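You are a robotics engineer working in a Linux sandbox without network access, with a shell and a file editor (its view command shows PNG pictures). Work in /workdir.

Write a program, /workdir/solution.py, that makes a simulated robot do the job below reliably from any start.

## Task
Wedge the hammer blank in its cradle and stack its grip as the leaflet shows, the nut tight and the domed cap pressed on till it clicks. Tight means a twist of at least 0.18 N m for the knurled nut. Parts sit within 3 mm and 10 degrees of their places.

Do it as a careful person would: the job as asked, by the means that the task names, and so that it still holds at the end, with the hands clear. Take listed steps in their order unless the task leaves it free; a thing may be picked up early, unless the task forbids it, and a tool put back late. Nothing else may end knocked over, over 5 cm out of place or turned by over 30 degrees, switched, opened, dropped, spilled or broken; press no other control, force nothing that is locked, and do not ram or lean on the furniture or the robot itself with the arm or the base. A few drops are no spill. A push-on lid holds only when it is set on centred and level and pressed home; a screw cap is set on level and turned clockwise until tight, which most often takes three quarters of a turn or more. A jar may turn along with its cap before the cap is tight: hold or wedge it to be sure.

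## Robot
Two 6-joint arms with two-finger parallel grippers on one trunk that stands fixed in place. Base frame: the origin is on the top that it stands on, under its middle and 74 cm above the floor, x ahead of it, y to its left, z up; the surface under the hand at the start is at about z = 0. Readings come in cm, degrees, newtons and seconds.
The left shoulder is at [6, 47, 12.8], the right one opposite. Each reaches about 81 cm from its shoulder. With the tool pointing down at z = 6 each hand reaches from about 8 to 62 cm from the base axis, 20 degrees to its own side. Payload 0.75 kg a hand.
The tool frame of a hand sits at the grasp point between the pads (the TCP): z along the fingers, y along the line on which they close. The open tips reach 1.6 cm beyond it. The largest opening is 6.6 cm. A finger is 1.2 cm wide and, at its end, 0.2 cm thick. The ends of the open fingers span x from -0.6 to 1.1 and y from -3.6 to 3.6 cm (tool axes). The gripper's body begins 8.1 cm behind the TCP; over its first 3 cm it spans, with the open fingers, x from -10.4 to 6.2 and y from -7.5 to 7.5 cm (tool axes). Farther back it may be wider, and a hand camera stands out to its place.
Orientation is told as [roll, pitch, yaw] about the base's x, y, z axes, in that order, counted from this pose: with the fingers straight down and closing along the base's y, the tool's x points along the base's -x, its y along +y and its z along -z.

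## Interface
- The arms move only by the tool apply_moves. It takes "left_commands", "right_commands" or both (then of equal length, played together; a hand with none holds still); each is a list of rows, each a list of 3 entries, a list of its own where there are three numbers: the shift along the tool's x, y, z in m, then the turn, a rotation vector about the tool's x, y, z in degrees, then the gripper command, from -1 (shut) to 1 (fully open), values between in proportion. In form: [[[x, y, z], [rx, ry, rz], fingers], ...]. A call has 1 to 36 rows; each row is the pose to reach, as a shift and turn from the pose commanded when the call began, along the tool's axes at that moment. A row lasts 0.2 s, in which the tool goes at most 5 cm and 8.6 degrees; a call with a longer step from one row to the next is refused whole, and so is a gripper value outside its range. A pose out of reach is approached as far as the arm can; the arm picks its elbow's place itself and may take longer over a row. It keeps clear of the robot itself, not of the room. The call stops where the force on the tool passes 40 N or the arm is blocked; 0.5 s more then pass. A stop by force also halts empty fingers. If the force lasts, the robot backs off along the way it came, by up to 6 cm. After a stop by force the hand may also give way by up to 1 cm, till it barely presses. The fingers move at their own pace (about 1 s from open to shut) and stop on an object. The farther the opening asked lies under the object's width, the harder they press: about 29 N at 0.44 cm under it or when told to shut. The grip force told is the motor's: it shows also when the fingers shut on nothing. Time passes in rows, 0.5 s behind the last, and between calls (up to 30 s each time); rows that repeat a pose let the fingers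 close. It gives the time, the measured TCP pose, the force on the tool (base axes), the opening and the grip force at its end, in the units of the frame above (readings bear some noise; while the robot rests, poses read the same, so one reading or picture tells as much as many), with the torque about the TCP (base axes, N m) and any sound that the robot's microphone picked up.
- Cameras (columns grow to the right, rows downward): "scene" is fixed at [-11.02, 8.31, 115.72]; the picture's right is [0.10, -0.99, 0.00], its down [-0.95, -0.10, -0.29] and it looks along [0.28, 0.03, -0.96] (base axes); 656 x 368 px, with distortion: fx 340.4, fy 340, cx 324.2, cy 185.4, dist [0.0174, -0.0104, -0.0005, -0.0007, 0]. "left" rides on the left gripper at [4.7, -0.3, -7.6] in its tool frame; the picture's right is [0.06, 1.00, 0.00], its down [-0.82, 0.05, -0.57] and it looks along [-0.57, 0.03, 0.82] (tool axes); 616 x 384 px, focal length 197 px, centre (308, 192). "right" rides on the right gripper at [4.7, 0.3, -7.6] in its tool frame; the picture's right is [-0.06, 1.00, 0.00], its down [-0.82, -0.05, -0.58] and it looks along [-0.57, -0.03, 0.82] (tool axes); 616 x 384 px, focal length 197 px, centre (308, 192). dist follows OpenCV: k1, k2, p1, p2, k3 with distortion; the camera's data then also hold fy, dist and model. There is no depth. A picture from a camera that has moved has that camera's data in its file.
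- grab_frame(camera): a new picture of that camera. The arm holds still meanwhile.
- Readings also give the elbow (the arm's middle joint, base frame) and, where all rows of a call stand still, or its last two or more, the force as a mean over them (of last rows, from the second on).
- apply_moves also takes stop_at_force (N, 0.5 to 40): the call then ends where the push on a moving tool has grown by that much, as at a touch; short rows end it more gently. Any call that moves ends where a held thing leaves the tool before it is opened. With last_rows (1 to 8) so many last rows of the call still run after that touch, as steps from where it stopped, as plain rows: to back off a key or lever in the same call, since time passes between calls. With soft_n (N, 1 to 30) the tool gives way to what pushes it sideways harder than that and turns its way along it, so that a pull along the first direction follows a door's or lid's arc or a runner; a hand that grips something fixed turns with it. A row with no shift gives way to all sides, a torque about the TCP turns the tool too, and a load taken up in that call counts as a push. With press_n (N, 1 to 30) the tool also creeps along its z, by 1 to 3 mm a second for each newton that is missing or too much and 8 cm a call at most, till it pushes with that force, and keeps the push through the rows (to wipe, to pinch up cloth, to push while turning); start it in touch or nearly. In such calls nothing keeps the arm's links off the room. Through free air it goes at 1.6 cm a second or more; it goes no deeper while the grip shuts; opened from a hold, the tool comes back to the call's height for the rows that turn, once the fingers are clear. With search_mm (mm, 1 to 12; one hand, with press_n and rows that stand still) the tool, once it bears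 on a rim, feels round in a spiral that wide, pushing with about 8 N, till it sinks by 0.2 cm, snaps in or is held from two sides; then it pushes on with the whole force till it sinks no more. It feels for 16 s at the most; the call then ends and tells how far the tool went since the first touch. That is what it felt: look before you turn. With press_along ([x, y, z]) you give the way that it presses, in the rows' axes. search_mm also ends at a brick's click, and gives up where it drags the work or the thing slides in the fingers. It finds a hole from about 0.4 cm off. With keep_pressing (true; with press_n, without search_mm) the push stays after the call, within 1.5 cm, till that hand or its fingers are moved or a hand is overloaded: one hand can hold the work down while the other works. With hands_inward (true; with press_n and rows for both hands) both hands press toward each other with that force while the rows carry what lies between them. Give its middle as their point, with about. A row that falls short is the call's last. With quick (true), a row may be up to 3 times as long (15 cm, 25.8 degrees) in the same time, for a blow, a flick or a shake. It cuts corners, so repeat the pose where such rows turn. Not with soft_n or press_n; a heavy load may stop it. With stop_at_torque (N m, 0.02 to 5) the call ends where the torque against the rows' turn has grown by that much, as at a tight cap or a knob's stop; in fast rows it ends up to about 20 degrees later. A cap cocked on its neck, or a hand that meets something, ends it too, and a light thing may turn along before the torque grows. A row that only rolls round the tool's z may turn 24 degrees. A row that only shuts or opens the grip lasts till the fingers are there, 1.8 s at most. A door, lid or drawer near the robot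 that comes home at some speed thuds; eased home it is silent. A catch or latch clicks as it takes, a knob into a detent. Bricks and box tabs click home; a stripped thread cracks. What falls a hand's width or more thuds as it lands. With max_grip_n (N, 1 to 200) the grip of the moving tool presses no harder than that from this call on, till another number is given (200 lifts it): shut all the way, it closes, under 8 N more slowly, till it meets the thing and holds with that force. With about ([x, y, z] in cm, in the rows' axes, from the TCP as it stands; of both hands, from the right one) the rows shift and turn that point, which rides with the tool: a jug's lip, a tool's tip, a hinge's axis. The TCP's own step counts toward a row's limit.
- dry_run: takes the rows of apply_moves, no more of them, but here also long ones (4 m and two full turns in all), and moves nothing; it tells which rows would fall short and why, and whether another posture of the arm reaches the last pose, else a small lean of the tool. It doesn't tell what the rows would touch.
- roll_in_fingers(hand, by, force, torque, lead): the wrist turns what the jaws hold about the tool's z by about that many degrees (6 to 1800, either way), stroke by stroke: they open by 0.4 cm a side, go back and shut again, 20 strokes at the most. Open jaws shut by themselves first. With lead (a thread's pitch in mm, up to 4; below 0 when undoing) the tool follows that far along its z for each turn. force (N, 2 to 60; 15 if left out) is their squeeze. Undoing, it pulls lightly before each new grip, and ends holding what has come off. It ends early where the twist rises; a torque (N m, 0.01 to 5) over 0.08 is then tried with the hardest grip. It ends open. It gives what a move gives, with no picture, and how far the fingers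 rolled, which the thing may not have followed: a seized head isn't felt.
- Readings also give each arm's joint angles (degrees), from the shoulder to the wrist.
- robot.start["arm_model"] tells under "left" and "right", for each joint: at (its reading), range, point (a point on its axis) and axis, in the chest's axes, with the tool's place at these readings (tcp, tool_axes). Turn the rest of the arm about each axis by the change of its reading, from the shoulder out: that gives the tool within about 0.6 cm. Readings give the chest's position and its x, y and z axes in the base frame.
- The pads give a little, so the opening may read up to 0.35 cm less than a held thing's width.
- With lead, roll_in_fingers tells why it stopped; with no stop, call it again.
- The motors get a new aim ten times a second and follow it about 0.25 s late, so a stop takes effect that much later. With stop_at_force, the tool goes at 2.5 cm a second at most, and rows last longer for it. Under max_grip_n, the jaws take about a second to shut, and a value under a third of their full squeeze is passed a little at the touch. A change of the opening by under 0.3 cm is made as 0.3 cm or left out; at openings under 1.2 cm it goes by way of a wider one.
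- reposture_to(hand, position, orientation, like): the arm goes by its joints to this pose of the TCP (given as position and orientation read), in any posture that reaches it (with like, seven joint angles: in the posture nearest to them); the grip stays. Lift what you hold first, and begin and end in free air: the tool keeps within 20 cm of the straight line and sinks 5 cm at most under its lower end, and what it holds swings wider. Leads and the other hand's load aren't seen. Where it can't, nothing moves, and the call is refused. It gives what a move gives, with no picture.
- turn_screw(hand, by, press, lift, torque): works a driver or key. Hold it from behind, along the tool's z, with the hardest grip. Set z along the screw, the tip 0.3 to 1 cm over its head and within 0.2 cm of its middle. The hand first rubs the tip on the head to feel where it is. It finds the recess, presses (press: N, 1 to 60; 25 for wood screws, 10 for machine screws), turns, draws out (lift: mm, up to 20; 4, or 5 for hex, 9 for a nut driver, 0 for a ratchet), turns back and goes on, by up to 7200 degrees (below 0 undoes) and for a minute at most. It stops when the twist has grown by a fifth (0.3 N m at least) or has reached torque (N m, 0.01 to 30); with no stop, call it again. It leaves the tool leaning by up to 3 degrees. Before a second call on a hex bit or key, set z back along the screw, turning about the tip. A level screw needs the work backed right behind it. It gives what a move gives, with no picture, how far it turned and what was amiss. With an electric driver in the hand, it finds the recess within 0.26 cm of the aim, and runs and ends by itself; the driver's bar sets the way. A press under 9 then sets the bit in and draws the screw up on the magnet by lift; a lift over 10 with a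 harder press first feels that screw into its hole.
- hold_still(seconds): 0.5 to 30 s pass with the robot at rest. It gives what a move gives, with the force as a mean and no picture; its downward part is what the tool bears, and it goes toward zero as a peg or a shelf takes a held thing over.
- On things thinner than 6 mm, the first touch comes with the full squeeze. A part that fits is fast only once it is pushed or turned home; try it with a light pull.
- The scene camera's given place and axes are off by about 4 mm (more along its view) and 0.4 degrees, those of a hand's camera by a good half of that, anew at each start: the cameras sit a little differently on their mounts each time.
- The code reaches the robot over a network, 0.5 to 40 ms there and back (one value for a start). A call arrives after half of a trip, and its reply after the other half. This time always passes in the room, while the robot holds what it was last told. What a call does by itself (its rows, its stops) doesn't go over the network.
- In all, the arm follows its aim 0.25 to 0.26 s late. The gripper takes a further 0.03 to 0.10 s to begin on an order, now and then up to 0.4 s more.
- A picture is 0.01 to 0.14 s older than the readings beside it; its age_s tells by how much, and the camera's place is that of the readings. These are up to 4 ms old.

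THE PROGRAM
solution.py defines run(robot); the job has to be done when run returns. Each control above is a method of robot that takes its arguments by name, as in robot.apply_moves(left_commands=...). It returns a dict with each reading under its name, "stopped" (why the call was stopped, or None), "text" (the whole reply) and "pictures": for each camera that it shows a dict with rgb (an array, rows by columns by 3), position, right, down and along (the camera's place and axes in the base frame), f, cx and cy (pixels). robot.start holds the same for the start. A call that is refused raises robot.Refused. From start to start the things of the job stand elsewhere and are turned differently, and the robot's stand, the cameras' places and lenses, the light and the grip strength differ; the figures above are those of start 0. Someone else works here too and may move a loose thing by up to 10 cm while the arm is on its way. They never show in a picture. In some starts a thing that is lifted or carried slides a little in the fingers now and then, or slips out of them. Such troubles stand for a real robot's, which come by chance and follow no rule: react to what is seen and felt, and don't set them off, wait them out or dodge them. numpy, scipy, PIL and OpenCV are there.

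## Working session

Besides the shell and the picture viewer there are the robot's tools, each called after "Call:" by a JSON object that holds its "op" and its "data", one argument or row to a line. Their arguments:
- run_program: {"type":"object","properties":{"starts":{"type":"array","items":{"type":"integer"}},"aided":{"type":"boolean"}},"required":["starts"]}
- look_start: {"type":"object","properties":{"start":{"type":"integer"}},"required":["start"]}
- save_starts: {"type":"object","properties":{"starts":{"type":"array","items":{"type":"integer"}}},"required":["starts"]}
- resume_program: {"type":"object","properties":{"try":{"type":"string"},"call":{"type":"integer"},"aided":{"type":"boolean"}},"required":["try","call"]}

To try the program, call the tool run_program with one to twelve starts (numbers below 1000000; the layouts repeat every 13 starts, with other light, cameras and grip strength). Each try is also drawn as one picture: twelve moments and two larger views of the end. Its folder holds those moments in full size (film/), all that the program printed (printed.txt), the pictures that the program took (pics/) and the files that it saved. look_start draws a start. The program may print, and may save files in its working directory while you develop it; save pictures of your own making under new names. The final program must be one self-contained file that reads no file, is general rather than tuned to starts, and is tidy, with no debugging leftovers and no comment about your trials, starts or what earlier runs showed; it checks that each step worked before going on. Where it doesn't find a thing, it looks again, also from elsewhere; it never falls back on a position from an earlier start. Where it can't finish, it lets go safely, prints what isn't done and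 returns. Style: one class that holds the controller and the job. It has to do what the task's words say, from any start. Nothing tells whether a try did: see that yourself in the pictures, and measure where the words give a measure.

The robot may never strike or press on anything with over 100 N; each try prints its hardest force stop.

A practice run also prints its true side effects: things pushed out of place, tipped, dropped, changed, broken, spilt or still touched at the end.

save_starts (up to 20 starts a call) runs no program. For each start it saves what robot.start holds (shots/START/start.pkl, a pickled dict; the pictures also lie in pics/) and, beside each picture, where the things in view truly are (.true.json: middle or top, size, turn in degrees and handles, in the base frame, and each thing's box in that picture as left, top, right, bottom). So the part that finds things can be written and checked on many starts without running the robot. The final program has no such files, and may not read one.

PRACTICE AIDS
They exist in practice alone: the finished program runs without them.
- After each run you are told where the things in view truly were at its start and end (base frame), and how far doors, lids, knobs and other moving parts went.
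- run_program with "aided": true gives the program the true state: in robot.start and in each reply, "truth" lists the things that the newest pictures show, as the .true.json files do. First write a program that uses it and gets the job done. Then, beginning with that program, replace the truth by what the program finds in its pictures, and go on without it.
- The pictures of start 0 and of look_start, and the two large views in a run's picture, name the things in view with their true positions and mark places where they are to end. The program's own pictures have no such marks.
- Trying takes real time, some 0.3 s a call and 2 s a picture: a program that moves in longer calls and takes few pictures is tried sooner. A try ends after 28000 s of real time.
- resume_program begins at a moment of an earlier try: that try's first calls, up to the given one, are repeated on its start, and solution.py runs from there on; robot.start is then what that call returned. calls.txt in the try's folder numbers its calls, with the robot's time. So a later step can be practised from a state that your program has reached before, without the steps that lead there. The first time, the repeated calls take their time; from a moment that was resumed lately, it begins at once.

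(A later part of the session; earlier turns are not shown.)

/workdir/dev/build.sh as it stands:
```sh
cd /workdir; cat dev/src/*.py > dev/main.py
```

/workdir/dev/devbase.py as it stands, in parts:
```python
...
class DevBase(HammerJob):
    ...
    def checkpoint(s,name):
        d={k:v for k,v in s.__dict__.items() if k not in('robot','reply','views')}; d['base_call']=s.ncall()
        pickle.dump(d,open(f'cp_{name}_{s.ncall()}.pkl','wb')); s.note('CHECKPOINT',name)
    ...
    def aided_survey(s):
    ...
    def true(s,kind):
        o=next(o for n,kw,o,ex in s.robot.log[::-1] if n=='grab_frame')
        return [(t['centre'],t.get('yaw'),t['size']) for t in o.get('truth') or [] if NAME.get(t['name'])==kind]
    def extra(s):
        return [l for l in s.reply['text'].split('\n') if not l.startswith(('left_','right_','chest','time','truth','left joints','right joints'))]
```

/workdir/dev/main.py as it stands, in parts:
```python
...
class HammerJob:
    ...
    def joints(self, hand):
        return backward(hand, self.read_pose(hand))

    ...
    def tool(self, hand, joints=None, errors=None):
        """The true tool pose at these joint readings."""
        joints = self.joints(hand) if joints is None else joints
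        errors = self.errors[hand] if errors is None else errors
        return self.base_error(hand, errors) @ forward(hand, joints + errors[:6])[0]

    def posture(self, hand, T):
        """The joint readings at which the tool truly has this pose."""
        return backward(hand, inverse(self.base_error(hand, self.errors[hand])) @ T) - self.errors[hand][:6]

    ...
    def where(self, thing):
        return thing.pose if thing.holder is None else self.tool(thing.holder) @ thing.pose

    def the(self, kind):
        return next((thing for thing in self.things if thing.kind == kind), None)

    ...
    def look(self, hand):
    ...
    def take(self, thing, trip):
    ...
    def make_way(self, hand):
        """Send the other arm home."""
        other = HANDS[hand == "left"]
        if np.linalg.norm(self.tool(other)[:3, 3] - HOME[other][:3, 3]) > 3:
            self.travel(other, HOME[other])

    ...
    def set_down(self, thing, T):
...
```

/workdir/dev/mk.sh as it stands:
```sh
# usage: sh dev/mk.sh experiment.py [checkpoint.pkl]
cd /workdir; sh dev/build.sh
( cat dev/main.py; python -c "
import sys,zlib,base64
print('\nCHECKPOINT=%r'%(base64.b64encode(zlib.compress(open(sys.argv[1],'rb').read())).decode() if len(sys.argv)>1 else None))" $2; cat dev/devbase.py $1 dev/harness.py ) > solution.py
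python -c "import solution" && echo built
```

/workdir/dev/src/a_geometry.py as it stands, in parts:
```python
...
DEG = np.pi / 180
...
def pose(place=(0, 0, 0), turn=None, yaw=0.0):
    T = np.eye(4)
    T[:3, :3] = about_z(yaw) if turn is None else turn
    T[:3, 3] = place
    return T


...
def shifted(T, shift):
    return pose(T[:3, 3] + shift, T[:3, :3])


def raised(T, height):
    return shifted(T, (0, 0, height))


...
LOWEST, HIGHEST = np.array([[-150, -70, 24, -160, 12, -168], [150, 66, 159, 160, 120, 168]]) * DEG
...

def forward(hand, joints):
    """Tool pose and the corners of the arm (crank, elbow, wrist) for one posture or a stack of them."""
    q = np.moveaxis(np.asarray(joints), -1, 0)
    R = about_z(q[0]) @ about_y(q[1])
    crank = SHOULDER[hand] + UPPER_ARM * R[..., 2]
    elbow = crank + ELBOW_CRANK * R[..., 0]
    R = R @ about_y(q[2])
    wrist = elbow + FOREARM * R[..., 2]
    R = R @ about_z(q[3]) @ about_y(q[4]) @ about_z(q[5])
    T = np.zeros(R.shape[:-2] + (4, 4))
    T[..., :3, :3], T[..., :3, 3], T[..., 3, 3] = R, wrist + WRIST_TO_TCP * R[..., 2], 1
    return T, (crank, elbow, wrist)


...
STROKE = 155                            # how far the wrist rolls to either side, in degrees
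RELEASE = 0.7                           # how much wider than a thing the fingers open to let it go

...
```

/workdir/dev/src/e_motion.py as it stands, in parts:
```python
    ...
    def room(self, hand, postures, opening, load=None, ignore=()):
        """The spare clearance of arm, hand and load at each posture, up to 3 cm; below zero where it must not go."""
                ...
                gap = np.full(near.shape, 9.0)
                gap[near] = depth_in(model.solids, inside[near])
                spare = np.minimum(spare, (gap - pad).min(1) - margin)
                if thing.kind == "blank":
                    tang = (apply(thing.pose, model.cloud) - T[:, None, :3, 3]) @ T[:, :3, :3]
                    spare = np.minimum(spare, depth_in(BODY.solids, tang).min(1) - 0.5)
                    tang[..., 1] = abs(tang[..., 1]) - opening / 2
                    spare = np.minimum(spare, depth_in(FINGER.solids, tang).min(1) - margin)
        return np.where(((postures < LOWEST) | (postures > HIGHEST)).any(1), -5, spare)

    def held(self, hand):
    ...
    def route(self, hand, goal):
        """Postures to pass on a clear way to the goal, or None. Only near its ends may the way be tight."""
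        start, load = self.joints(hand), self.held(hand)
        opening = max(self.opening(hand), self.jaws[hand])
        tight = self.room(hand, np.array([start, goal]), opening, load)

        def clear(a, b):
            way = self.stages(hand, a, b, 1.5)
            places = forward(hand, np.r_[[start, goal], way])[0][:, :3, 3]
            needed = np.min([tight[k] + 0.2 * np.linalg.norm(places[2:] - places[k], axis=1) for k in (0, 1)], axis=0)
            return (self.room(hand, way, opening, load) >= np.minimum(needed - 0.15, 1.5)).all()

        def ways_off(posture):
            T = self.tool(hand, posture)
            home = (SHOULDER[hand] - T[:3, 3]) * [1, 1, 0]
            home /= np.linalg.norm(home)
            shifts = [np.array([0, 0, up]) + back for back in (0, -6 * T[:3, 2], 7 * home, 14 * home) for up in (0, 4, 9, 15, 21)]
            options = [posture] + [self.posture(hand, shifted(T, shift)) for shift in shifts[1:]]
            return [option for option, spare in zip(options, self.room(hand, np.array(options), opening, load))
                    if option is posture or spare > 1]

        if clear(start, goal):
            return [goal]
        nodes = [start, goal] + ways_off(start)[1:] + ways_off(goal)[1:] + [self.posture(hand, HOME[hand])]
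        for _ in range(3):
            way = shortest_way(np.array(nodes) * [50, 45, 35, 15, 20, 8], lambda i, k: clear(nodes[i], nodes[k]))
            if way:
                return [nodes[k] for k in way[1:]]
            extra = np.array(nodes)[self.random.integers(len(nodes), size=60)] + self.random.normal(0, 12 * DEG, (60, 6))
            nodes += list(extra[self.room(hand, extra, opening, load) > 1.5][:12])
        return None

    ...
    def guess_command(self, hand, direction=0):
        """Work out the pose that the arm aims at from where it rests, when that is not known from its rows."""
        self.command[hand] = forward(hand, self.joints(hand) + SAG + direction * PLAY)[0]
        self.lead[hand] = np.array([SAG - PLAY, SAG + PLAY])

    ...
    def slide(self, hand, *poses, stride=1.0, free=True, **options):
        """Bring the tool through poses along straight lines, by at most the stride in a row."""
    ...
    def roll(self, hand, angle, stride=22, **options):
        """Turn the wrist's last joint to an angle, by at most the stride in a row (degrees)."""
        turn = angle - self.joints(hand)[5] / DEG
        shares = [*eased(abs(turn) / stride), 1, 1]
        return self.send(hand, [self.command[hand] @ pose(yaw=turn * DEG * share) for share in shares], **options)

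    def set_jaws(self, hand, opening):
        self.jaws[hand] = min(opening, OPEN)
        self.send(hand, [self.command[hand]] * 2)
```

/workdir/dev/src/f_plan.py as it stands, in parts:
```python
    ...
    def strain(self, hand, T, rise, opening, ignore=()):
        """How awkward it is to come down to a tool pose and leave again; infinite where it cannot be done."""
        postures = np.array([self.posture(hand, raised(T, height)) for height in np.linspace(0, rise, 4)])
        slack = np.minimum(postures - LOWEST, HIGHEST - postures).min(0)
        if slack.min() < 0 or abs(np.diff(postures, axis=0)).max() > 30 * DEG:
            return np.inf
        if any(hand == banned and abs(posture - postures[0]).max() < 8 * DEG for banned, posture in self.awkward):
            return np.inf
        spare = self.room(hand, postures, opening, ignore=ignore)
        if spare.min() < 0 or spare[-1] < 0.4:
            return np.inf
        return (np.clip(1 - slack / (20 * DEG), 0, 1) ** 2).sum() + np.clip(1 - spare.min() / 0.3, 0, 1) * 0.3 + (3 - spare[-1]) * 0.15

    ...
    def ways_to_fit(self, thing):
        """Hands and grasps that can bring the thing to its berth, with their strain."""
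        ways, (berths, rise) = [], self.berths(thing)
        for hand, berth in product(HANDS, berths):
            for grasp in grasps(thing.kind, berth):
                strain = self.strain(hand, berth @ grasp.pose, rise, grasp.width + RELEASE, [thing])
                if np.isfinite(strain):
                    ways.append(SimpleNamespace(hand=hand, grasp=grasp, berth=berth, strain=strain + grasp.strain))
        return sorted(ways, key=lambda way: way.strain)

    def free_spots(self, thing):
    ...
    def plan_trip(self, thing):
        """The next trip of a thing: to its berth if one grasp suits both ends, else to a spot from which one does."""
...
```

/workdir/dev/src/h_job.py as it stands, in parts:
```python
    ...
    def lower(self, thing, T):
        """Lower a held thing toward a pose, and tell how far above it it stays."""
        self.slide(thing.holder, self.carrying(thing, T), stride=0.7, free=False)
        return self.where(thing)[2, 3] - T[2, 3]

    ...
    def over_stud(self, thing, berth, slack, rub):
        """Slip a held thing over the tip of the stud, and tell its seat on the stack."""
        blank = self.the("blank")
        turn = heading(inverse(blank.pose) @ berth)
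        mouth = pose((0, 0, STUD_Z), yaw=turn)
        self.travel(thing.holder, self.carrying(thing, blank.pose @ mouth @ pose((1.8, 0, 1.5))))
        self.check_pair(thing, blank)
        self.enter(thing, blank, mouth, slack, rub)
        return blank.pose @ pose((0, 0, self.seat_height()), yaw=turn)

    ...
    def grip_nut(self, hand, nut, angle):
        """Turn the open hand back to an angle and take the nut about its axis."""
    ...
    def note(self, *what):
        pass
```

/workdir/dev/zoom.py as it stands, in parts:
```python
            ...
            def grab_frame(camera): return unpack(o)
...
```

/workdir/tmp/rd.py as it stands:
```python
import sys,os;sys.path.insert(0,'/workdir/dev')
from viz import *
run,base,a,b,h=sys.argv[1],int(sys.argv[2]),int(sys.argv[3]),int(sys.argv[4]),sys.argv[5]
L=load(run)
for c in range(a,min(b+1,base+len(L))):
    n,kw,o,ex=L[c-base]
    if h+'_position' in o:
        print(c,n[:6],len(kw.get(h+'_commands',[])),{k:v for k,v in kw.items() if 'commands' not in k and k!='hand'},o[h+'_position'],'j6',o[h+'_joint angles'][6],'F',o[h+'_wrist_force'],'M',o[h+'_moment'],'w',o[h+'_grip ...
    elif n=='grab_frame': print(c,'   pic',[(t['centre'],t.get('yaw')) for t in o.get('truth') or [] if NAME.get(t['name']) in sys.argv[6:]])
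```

```bash
cd /workdir && python - <<'E'
import re
p='dev/src/e_motion.py'; s=open(p).read()
s=s.replace("        return np.where(((postures < LOWEST) | (postures > HIGHEST)).any(1), -5, spare)\n","        return spare\n")
s=s.replace("""        tight = self.room(hand, np.array([start, goal]), opening, load)

""","""        tight = np.maximum(self.room(hand, np.array([start, goal]), opening, load), [-1.5, -0.3])
        if joint_slack(goal).min() < -5 * DEG:
            return None

        def roomy(postures, spare):
            return list(postures[(self.room(hand, postures, opening, load) > spare) & (joint_slack(postures).min(1) > 0)])

""")
s=s.replace("""            options = [posture] + [self.posture(hand, shifted(T, shift)) for shift in shifts[1:]]
            return [option for option, spare in zip(options, self.room(hand, np.array(options), opening, load))
                    if option is posture or spare > 1]
""","""            return roomy(np.array([self.posture(hand, shifted(T, shift)) for shift in shifts[1:]]), 1)
""")
s=s.replace("ways_off(start)[1:] + ways_off(goal)[1:]","ways_off(start) + ways_off(goal)")
s=s.replace("            nodes += list(extra[self.room(hand, extra, opening, load) > 1.5][:12])","            nodes += roomy(extra, 1.5)[:12]")
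open(p,'w').write(s)
p='dev/src/a_geometry.py'; s=open(p).read()
s=s.replace('''def forward(hand, joints):''','''def joint_slack(joints):
    """How far each joint is from the nearer end of its range."""
    return np.minimum(joints - LOWEST, HIGHEST - joints)


def forward(hand, joints):''')
s=s.replace("RELEASE = 0.7 ","PEEK = np.array([1.8, 0, 0])            # how far beyond the stud a thing waits, so that the camera sees both\nRELEASE = 0.7 ")
open(p,'w').write(s)
p='dev/src/f_plan.py'; s=open(p).read()
s=s.replace("slack = np.minimum(postures - LOWEST, HIGHEST - postures).min(0)","slack = joint_slack(postures).min(0)")
s=s.replace("""                strain = self.strain(hand, berth @ grasp.pose, rise, grasp.width + RELEASE, [thing])
                if np.isfinite(strain):
""","""                strain = self.strain(hand, berth @ grasp.pose, rise, grasp.width + RELEASE, [thing])
                if thing.kind not in ("blank", "wedge") and np.isfinite(strain):
                    strain += self.strain(hand, raised(berth @ pose(PEEK), rise) @ grasp.pose, 0, grasp.width, [thing])
                if np.isfinite(strain):
""")
open(p,'w').write(s)
p='dev/src/h_job.py'; s=open(p).read()
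s=s.replace("blank.pose @ mouth @ pose((1.8, 0, 1.5))","raised(blank.pose @ mouth @ pose(PEEK), 1.5)")
open(p,'w').write(s)
E
cat > dev/e16.py <<'E'
class Dev(DevBase):
    def main(s):
        blank,cap,nut=s.the('blank'),s.the('cap'),s.the('nut'); hand='left'
        nut.built=False
        def rep(tag):
            e=s.extra(); s.look(hand); s.note(tag,'%.1f'%(s.joints(hand)[5]/DEG),s.reply[hand+'_moment'][2],s.reply[hand+'_grip_width'],s.true('nut')[0][:2],s.true('blank')[0][:2],e)
        s.slide(hand,raised(s.tool(hand),-3.3))
        for q in (.16,.19,.22,.25,.28):
            s.grip_nut(hand,nut,0)
            s.roll(hand,16,3,stop_at_torque=q); rep('slow %.2f'%q)
            s.set_jaws(hand,3.5)
        for q in (.22,.26):
            s.grip_nut(hand,nut,0)
            s.roll(hand,40,14,stop_at_torque=q); rep('fast %.2f'%q)
            s.set_jaws(hand,3.5)
        for q in (.2,.26):
            s.grip_nut(hand,nut,0)
            s.reply=s.robot.roll_in_fingers(hand=hand,by=40,force=29,torque=q,lead=1.0); rep('rif %.2f'%q); s.guess_command(hand)
            s.set_jaws(hand,3.5)
        s.slide(hand,raised(s.tool(hand),3.5)); nut.built=True
        while True:
            trip=s.plan_trip(cap); s.note('trip',trip.hand,trip.last,trip.strain); s.take(cap,trip)
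            if trip.last: break
            s.set_down(cap,trip.end)
        hand=trip.hand; s.checkpoint('capheld')
        s.note('in hand',cap.pose[:3,3])
        def rep(tag):
            e=s.extra(); s.look(hand); s.note(tag,s.tool(hand)[:3,3],s.reply[hand+'_wrist_force'],s.reply[hand+'_grip_width'],s.true('cap'),s.true('blank')[0][:2],e)
        seat=s.over_stud(cap,trip.end,(.07,.07),(.28,.38)); s.checkpoint('capon')
        rep('on')
        for h in (.3,0,-.4,-.8,-1.2,-1.6,-2,-2.4):
            left=s.lower(cap,raised(seat,h)); rep('lower %.1f left %.2f'%(h,left))
            if 'click' in s.reply['text']: break
E
sh dev/mk.sh dev/e16.py runs/021_start0/cp_cap_542.pkl
```

```text
built
```

Call:
{"op": "resume_program", "data": {
  "try": "021_start0",
  "call": 542,
  "aided": true
}}

```text
start 0: the program ran to its end; ended at 1139 s after 116 calls; force stops 0; side effects: tang cap is still touched; picture: runs/022_start0/film.png
truly, at the start (base frame, cm): forged hammer blank middle [32.8, 23.6, 9.4], turned -85.0 degrees; oak wedge middle [27.5, 0.5, 2.3], turned -88.0 degrees; brass guard middle [1.3, -15.9, 0.4], turned -136.0 degrees; horn spacer middle [1.9, 18.5, 0.5], turned -65.0 degrees; fiber spacer middle [21.9, -11.4, 0.4], turned -127.0 degrees; leather washer middle [22.6, 41.6, 0.6], turned -90.0 degrees; leather washer middle [10.6, -0.8, 0.6], turned -78.0 degrees; bone ring middle [-0.7, 26.7, 0.6], turned -66.0 degrees; leather washer middle [16.4, -25.2, 0.6], turned -62.0 degrees; leather washer middle [11.1, 22.4, 0.6], turned -142.0 degrees; fiber spacer middle [19.0, 36.3, 0.4], turned -75.0 degrees; horn spacer middle [0.9, -10.0, 0.5], turned -97.0 degrees; steel pommel middle [25.0, 26.4, 0.5], turned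 -134.0 degrees; knurled nut middle [22.7, -2.9, 0.6], turned -61.0 degrees; domed cap middle [22.6, -20.9, 0.8], turned -70.0 degrees; mug middle [49.0, -39.5, 4.8], turned -99.0 degrees
truly, at the end (base frame, cm): forged hammer blank middle [18.0, 8.0, 10.2], turned -90.0 degrees; oak wedge middle [20.1, 7.9, 3.1], turned -90.0 degrees; brass guard middle [18.0, 8.0, 6.7], turned -91.0 degrees; horn spacer middle [18.0, 8.0, 7.6], turned -91.0 degrees; fiber spacer middle [18.0, 8.0, 8.5], turned -91.0 degrees; leather washer middle [18.0, 8.0, 9.4], turned 91.0 degrees; leather washer middle [18.0, 8.0, 10.5], turned 91.0 degrees; bone ring middle [18.0, 8.0, 11.7], turned 90.0 degrees; leather washer middle [18.0, 8.0, 12.8], turned 85.0 degrees; leather washer middle [18.0, 8.0, 13.9], turned 89.0 degrees; fiber spacer middle [18.0, 8.0, 14.8], turned 90.0 degrees; horn spacer middle [18.0, 8.0, 15.7], turned -90.0 degrees; steel pommel middle [18.0, 8.0, 16.7], turned -92.0 degrees; knurled nut middle [18.0, 8.0, 17.8], turned -11.0 degrees; domed cap middle [18.0, 8.0, 19.5], turned 146.0 degrees; leaflet middle [47.3, 19.3, 13.3], turned -92.0 degrees
calls 116 real 374 cpu 16
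```

```bash
cd /workdir && cut -c1-330 runs/022_start0/notes.txt | grep -v 'fit cradle\|fit nut'; BASE=542 python dev/zoom.py 022_start0 cap:0:3 6 260 635-658
```

```text
545 916s settle [ 0.01  0.23 -0.73] 1.05 [-0.1   0.75  0.38 -0.45 -0.19 -0.06]
546 917s settle [-0.09 -0.08 -0.28] 0.12 [ 0.15  0.25  0.21 -0.06 -0.41  0.06]
547 918s settle [-0.05  0.03  0.08] 0.20 [-0.01 -0.03 -0.11 -0.06 -0.02 -0.12]
550 923s slow 0.16 15.7 0.13 2.54 ([18.0, 8.0, 17.9], 44.0) ([18.0, 8.0, 10.2], -91.0) []
553 926s settle [-0.04 -0.01  0.03] 0.16 [-0.   -0.04 -0.    0.05 -0.11 -0.01]
556 930s slow 0.19 15.1 0.17 2.54 ([18.0, 8.0, 17.9], 43.0) ([18.0, 8.0, 10.2], -91.0) []
559 932s settle [-0.02  0.   -0.03] 0.16 [ 0.03 -0.07  0.14 -0.06 -0.23  0.03]
562 936s slow 0.22 15.2 0.13 2.54 ([18.0, 8.0, 17.9], 43.0) ([18.0, 8.0, 10.2], -91.0) []
565 939s settle [ 0.01  0.04 -0.05] 0.16 [ 0.03 -0.04  0.15 -0.16 -0.16  0.04]
568 943s slow 0.25 15.2 0.07 2.54 ([18.0, 8.0, 17.8], 42.0) ([18.0, 8.0, 10.2], -91.0) []
571 946s settle [ 0.15 -0.02 -0.02] 0.27 [ 0.06 -0.09  0.16 -0.05  0.19  0.06]
572 947s settle [-0.05 -0.01 -0.01] 0.24 [-0.   -0.07  0.1   0.04 -0.27  0.01]
575 951s slow 0.28 15.6 0.15 2.54 ([18.0, 8.0, 17.9], 42.0) ([18.0, 8.0, 10.2], -91.0) []
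578 954s settle [ 0.1  -0.04 -0.03] 0.24 [ 0.02 -0.02  0.09  0.07  0.16  0.01]
579 955s settle [-0.04  0.07  0.04] 0.21 [-0.03 -0.04 -0.02 -0.14 -0.1  -0.  ]
582 958s fast 0.22 36.4 -0.20 2.54 ([18.0, 8.0, 17.8], 29.0) ([18.0, 8.0, 10.2], -90.0) ['stopped in row 5 (left hand): the torque grew by the amount asked; the commanded pose is now the measured one']
585 961s settle [-0.05  0.07  0.04] 0.16 [-0.1  -0.02 -0.06  0.01 -0.08 -0.1 ]
588 964s fast 0.26 22.8 -0.25 2.54 ([18.0, 8.0, 17.8], 14.0) ([18.0, 8.0, 10.2], -90.0) ['stopped in row 4 (left hand): the torque grew by the amount asked; the commanded pose is now the measured one']
591 967s settle [0.01 0.1  0.04] 0.05 [-0.16  0.   -0.08  0.03  0.11 -0.16]
594 1024s rif 0.20 70.4 0.13 6.51 ([18.0, 8.0, 17.8], -10.0) ([18.0, 8.0, 10.2], -90.0) ['fingers rolled: 40.0', 'strokes: 2']
597 1027s settle [-0.1  -0.12  0.36] 0.61 [ 0.4   0.24 -1.01 -0.61  0.8   0.46]
598 1028s settle [ 0.23  0.02 -0.43] 0.80 [ 0.17  0.21  0.53 -0.11  0.04  0.31]
599 1030s settle [ 0.14  0.2  -0.4 ] 0.77 [-0.12  0.18  0.52 -0.08  0.07 -0.19]
600 1031s settle [ 0.08 -0.15 -0.06] 0.25 [ 0.21  0.17 -0.12  0.07  0.18  0.21]
603 1045s rif 0.26 78.9 -0.05 4.02 ([18.0, 8.0, 17.8], -11.0) ([18.0, 8.0, 10.2], -90.0) ['fingers rolled: 13.0', 'strokes: 2', 'stopped: the twist at the wrist rose to the torque asked for']
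605 1048s trip right False 1.78
609 1071s   fit cap 0.94 33 1 [-0.18  0.02 -0.03] [-0.01 -0.05  1.06]
610 1073s settle [ 0.06 -0.06  0.03] 0.17 [-0.14  0.01 -0.09 -0.04  0.2  -0.24]
611 1073s   fit cap 0.96 35 0 [-0. -0. -0.] [ 0.   -0.06  0.99]
612 1075s settle [-0.03 -0.09 -0.01] 0.18 [-0.13 -0.05  0.11  0.12  0.06 -0.31]
615 1078s   fit cap 0.88 32 1 [-0.07 -0.02  0.21] [ 0.02 -2.28 -0.05]
617 1085s   fit cap 0.87 33 0 [-0.03 -0.    0.04] [-0.01  0.11  0.17]
621 1092s trip right True 0.94
623 1100s   fit cap 0.74 38 0 [ 0.06 -0.04  0.03] [-0.01 -0.   -0.74]
624 1102s settle [ 0.11 -0.22 -0.  ] 0.13 [ 0.34  0.1  -0.17  0.1   0.14  0.13]
625 1104s settle [-0.05  0.24  0.09] 0.44 [-0.31 -0.2   0.04  0.16  0.3  -0.82]
626 1105s settle [-0.13  0.03  0.12] 0.51 [-0.1  -0.15  0.03 -0.31 -0.17  0.51]
627 1105s   fit cap 0.69 44 1 [-0.04  0.01  0.06] [-0.03 -0.02  2.13]
628 1106s settle [ 0.06  0.17 -0.07] 0.12 [-0.11 -0.1   0.33 -0.18 -0.15  0.02]
629 1107s settle [ 0.19  0.03 -0.05] 0.35 [ 0.31 -0.04  0.17 -0.37  0.31  0.66]
630 1109s settle [ 0.14 -0.08 -0.02] 0.17 [ 0.16 -0.07  0.12  0.19 -0.03 -0.06]
633 1112s   fit cap 0.79 39 1 [ 0.02 -0.06  0.01] [-0.28 -2.78 -0.19]
633 1112s CHECKPOINT capheld
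633 1112s in hand [ 0.37 -0.06  1.85]
635 1116s   fit cap 0.84 38 0 [ 0.02  0.   -0.03] [ 0.3  -0.31 -0.23]
635 1116s   fit blank 0.73 64 3 [ 0.21  0.07 -0.07] [ 0.33 -0.51  0.85]
637 1118s   fit cap 0.82 36 0 [ 0.03 -0.01 -0.03] [ 0.    0.12 -0.4 ]
637 1118s   fit blank 0.52 94 7 [ 0.1  -0.11  0.02] [-0.14  0.06 -0.41]
637 1118s settle [ 0.66 -0.33  0.54] 0.74 [ 0.48 -2.01  2.49  0.13 -1.01  0.14]
638 1120s settle [-0.03  0.13  0.35] 0.47 [-0.11 -0.38  0.05 -0.06 -0.15 -0.2 ]
639 1121s settle [-0.24  0.03 -0.1 ] 0.35 [-0.12  0.28 -0.22  0.01 -0.33  0.11]
640 1122s settle [-0.01  0.16 -0.42] 0.50 [-0.14  0.19  0.41 -0.02 -0.13  0.05]
640 1122s ready [-0.01  0.15  0.72]
641 1124s down [ 0.03 -0.14 -0.6 ]
641 1124s CHECKPOINT capon
642 1124s on [17.74  7.58 20.96] [-0.1, -2.5, -2.8] 1.48 [([18.0, 7.8, 19.8], 147.0, [1.6, 1.6, 1.6])] ([18.0, 7.9, 10.2], -90.0) []
644 1125s lower 0.3 left 0.04 [17.65  7.72 20.75] [3.3, 12.2, 4.2] 1.48 [([17.9, 8.0, 19.6], 147.0, [1.6, 1.6, 1.6])] ([17.9, 8.0, 10.2], -90.0) []
646 1127s lower 0.0 left 0.31 [17.57  7.69 20.73] [-0.7, -1.5, -1.5] 1.48 [([17.8, 7.9, 19.6], 147.0, [1.6, 1.6, 1.6])] ([17.9, 8.0, 10.2], -90.0) []
648 1128s lower -0.4 left 0.71 [17.73  7.68 20.72] [1.5, 5.8, 3.9] 1.48 [([18.0, 8.0, 19.6], 147.0, [1.6, 1.6, 1.6])] ([18.0, 8.0, 10.2], -90.0) []
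650 1130s lower -0.8 left 1.07 [17.69  7.78 20.68] [0.9, 9.3, 7.4] 1.48 [([18.0, 8.0, 19.6], 147.0, [1.6, 1.6, 1.6])] ([18.0, 8.0, 10.2], -90.0) []
652 1132s lower -1.2 left 1.37 [17.72  7.66 20.58] [-0.4, -7.5, -0.9] 1.48 [([18.0, 7.9, 19.5], 147.0, [1.6, 1.6, 1.6])] ([18.0, 8.0, 10.2], -90.0) ['heard: snap']
654 1134s lower -1.6 left 1.76 [17.74  7.71 20.57] [0.3, 5.0, 12.4] 1.48 [([18.0, 8.0, 19.5], 147.0, [1.6, 1.6, 1.6])] ([18.0, 8.0, 10.2], -90.0) []
656 1136s lower -2.0 left 2.15 [17.71  7.7  20.55] [-0.2, -3.2, 5.0] 1.48 [([18.0, 8.0, 19.5], 146.0, [1.6, 1.6, 1.6])] ([18.0, 8.0, 10.2], -90.0) []
658 1139s lower -2.4 left 2.50 [17.75  7.72 20.5 ] [0.7, -1.3, 12.7] 1.48 [([18.0, 8.0, 19.5], 146.0, [1.6, 1.6, 1.6])] ([18.0, 8.0, 10.2], -90.0) []
```

View /workdir/tmp/a.png

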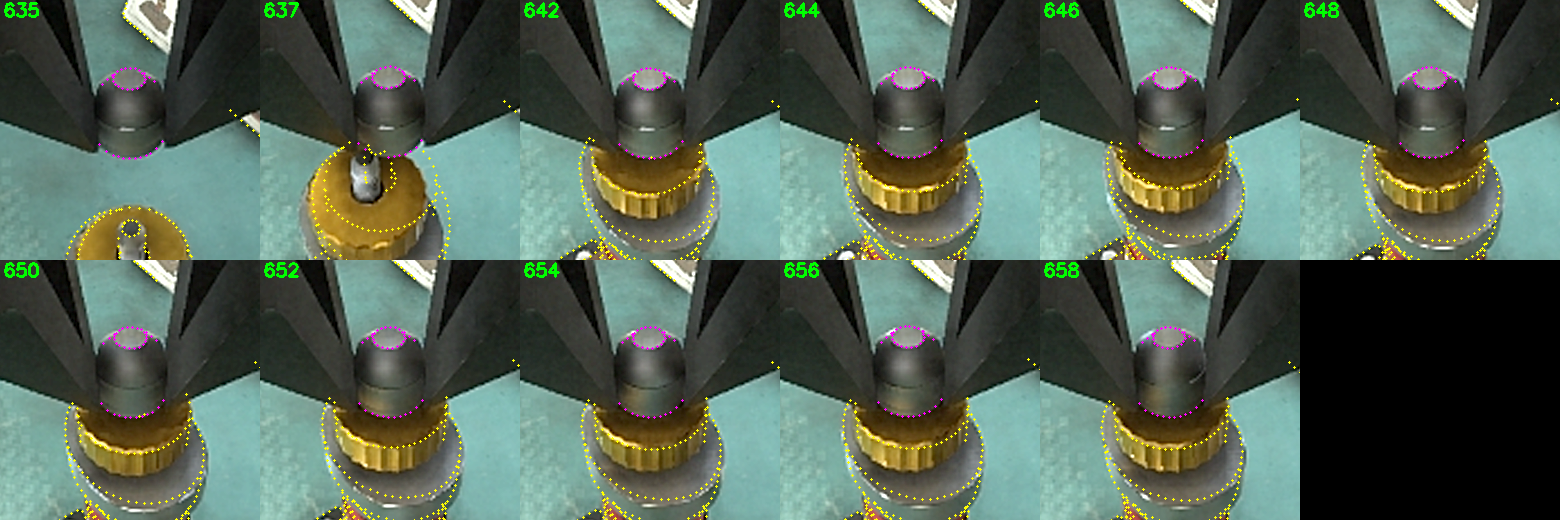

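```bash
cd /workdir && RAW=1 BASE=542 python dev/zoom.py 022_start0 nut:0.6:2.6 4 330 550 575 582 588 && cp tmp/a.png tmp/b.png; head -2 runs/019_start0/notes.txt | cut -c1-100;  head -2 runs/020_start0/notes.txt| cut -c1-100; RAW=1 BASE=452 python dev/zoom.py 019_start0 nut:0.6:2.6 4 330 496 503 515 537 && python -c "
import cv2,numpy as np
cv2.imwrite('tmp/a.png',np.vstack([cv2.imread('tmp/b.png'),cv2.imread('tmp/a.png')]))"; python tmp/rd.py 022_start0 542 546 604 left nut | cut -c1-230 | grep -v 'pic\|apply_ 2 '
```

```text
454 750s first [17.89  7.77 19.31] 154.77 [-0.7, 0.8, 2.9] [-0.08, -0.09, 0.13] 2.61 [([18.1, 7.9, 1
457 755s   fit nut 0.65 109 3 [-0.03  0.06 -0.21] [-0.11  0.27  0.01]
515 839s turn 100 -54.7 0.13 2.57 29.10 ([18.0, 8.0, 17.9], 14.0) -91.00 []
517 841s turn 20 -34.8 0.13 2.57 28.60 ([18.0, 8.0, 17.9], -6.0) -91.00 []
546 apply_ 4 {} [17.41, 7.91, 19.54] j6 -0.7 F [-0.8, 2.6, -1.2] M [-0.08, -0.05, 0.06] w 3.51 0.2 None []
547 apply_ 3 {} [17.53, 7.9, 19.18] j6 -0.9 F [-0.2, 1.2, -1.9] M [0.01, 0.02, 0.0] w 3.51 0.0 None []
549 apply_ 10 {'stop_at_torque': 0.16} [17.57, 7.92, 19.19] j6 -15.8 F [0.2, 0.3, 0.3] M [0.1, 0.06, 0.13] w 2.54 29.1 None []
552 apply_ 4 {} [17.52, 7.87, 19.23] j6 -0.6 F [0.0, 2.8, -2.0] M [0.0, 0.06, -0.09] w 3.51 0.1 None []
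555 apply_ 10 {'stop_at_torque': 0.19} [17.55, 7.89, 19.24] j6 -15.1 F [-0.3, 4.5, -0.3] M [-0.11, 0.05, 0.17] w 2.54 29.5 None []
558 apply_ 4 {} [17.52, 7.85, 19.28] j6 -0.7 F [-1.3, 3.9, -2.5] M [-0.13, -0.01, -0.09] w 3.55 0.0 None []
561 apply_ 10 {'stop_at_torque': 0.22} [17.55, 7.86, 19.29] j6 -15.2 F [-0.4, -0.1, 0.3] M [-0.03, 0.08, 0.13] w 2.54 29.0 None []
564 apply_ 4 {} [17.57, 7.82, 19.3] j6 -0.5 F [0.0, 0.4, -0.5] M [0.02, 0.05, -0.12] w 3.55 0.1 None []
567 apply_ 10 {'stop_at_torque': 0.25} [17.56, 7.75, 19.29] j6 -15.4 F [-0.3, 0.3, 1.5] M [0.05, 0.08, 0.07] w 2.54 28.8 None []
570 apply_ 4 {} [17.56, 7.7, 19.27] j6 -0.7 F [0.2, -2.9, 1.0] M [0.05, -0.04, -0.11] w 3.55 0.1 None []
572 apply_ 3 {} [17.51, 7.88, 19.25] j6 -0.7 F [-1.9, 6.1, -3.1] M [-0.04, -0.08, 0.03] w 3.55 0.1 None []
574 apply_ 10 {'stop_at_torque': 0.28} [17.55, 7.86, 19.27] j6 -15.6 F [-1.6, 4.2, -0.7] M [-0.08, 0.05, 0.15] w 2.54 28.3 None []
577 apply_ 4 {} [17.54, 7.73, 19.29] j6 -1.0 F [-0.2, -0.2, 0.9] M [0.07, -0.03, -0.1] w 3.55 0.0 None []
579 apply_ 3 {} [17.6, 7.89, 19.21] j6 -1.1 F [-0.3, 1.1, -1.7] M [0.04, 0.02, -0.03] w 3.55 0.0 None []
581 apply_ 7 {'stop_at_torque': 0.22} [17.53, 7.78, 19.22] j6 -36.4 F [1.7, -3.2, 3.1] M [0.12, -0.09, -0.2] w 2.54 29.2 stopped in row 5 (left hand): the torque grew by the amount asked; the commanded pose is now the measured one
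584 apply_ 6 {} [17.55, 7.86, 19.21] j6 -0.2 F [-0.6, 3.1, -0.9] M [-0.09, 0.06, -0.13] w 3.55 0.2 None []
587 apply_ 7 {'stop_at_torque': 0.26} [17.54, 7.93, 19.22] j6 -22.9 F [-0.9, 3.1, 0.4] M [0.0, -0.04, -0.25] w 2.54 29.2 stopped in row 4 (left hand): the torque grew by the amount asked; the commanded pose is now the measured one
590 apply_ 5 {} [17.59, 7.8, 19.22] j6 0.1 F [0.8, -1.3, 0.3] M [0.04, 0.06, -0.07] w 3.55 0.1 None []
593 roll_i 0 {'by': 40, 'force': 29, 'torque': 0.2, 'lead': 1.0} [17.36, 7.79, 18.89] j6 -70.5 F [1.1, -4.3, 2.1] M [-0.1, 0.04, 0.13] w 6.51 0.2 None ['fingers rolled: 40.0', 'strokes: 2']
596 apply_ 8 {} [17.37, 7.89, 18.87] j6 -27.3 F [-1.1, 4.5, -2.6] M [-0.06, -0.09, -0.02] w 3.47 0.2 stopped in row 4 (left hand): the held thing left the tool; the commanded pose is now the measured one ['stopped in row 4 (left h
598 apply_ 3 {} [17.46, 7.56, 19.67] j6 -27.5 F [1.2, -4.4, 0.1] M [0.11, -0.05, 0.05] w 3.43 0.0 None []
599 apply_ 3 {} [17.66, 7.61, 19.64] j6 -27.9 F [1.3, -4.3, 1.1] M [0.04, 0.05, -0.1] w 3.43 0.0 None []
600 apply_ 3 {} [17.32, 7.72, 19.3] j6 -27.6 F [0.5, -4.4, 1.4] M [0.07, 0.05, 0.06] w 3.43 0.2 None []
602 roll_i 0 {'by': 40, 'force': 29, 'torque': 0.26, 'lead': 1.0} [17.72, 7.86, 19.28] j6 -78.9 F [1.4, -1.5, 0.3] M [0.06, -0.04, -0.05] w 4.02 0.1 the twist at the wrist rose to the torque asked for ['fingers rolled: 13.0', 'str
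```

View /workdir/tmp/a.png

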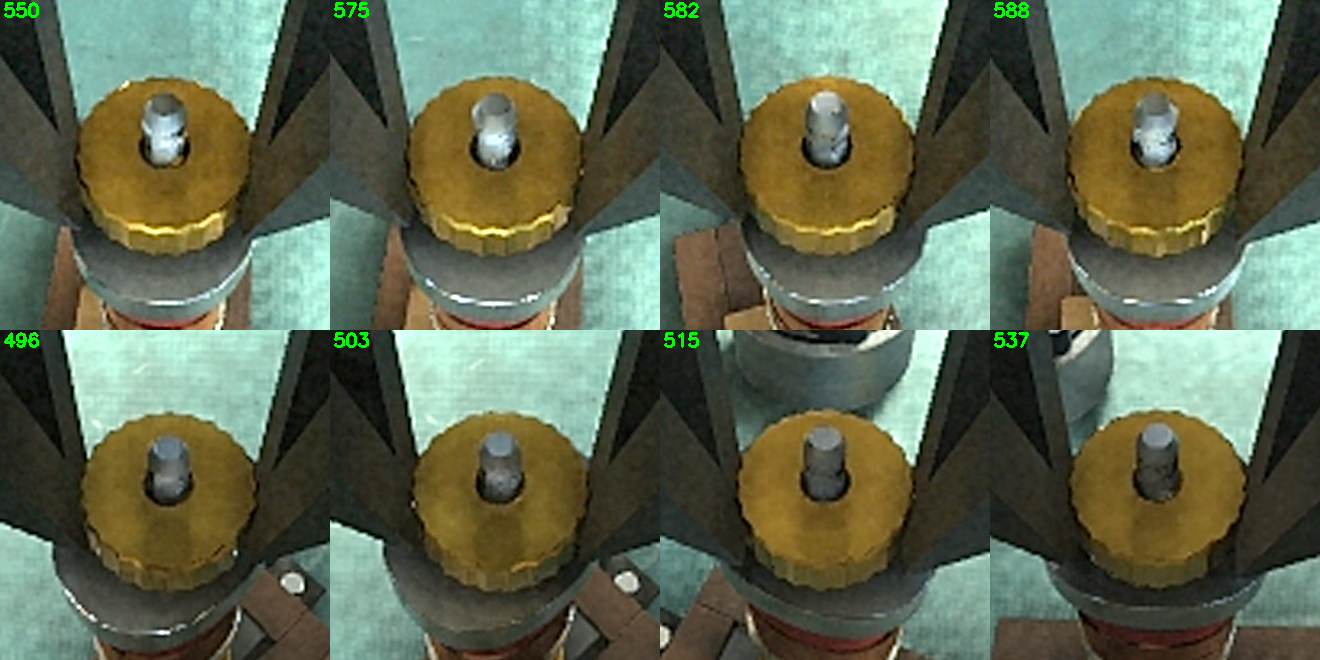

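```bash
cd /workdir && cat > dev/e17.py <<'E'
class Dev(DevBase):
    def main(s):
        s.aided_survey()
        s.make_way('right'); s.robot.grab_frame(camera='scene')
E
sh dev/mk.sh dev/e17.py
```

```text
built
```

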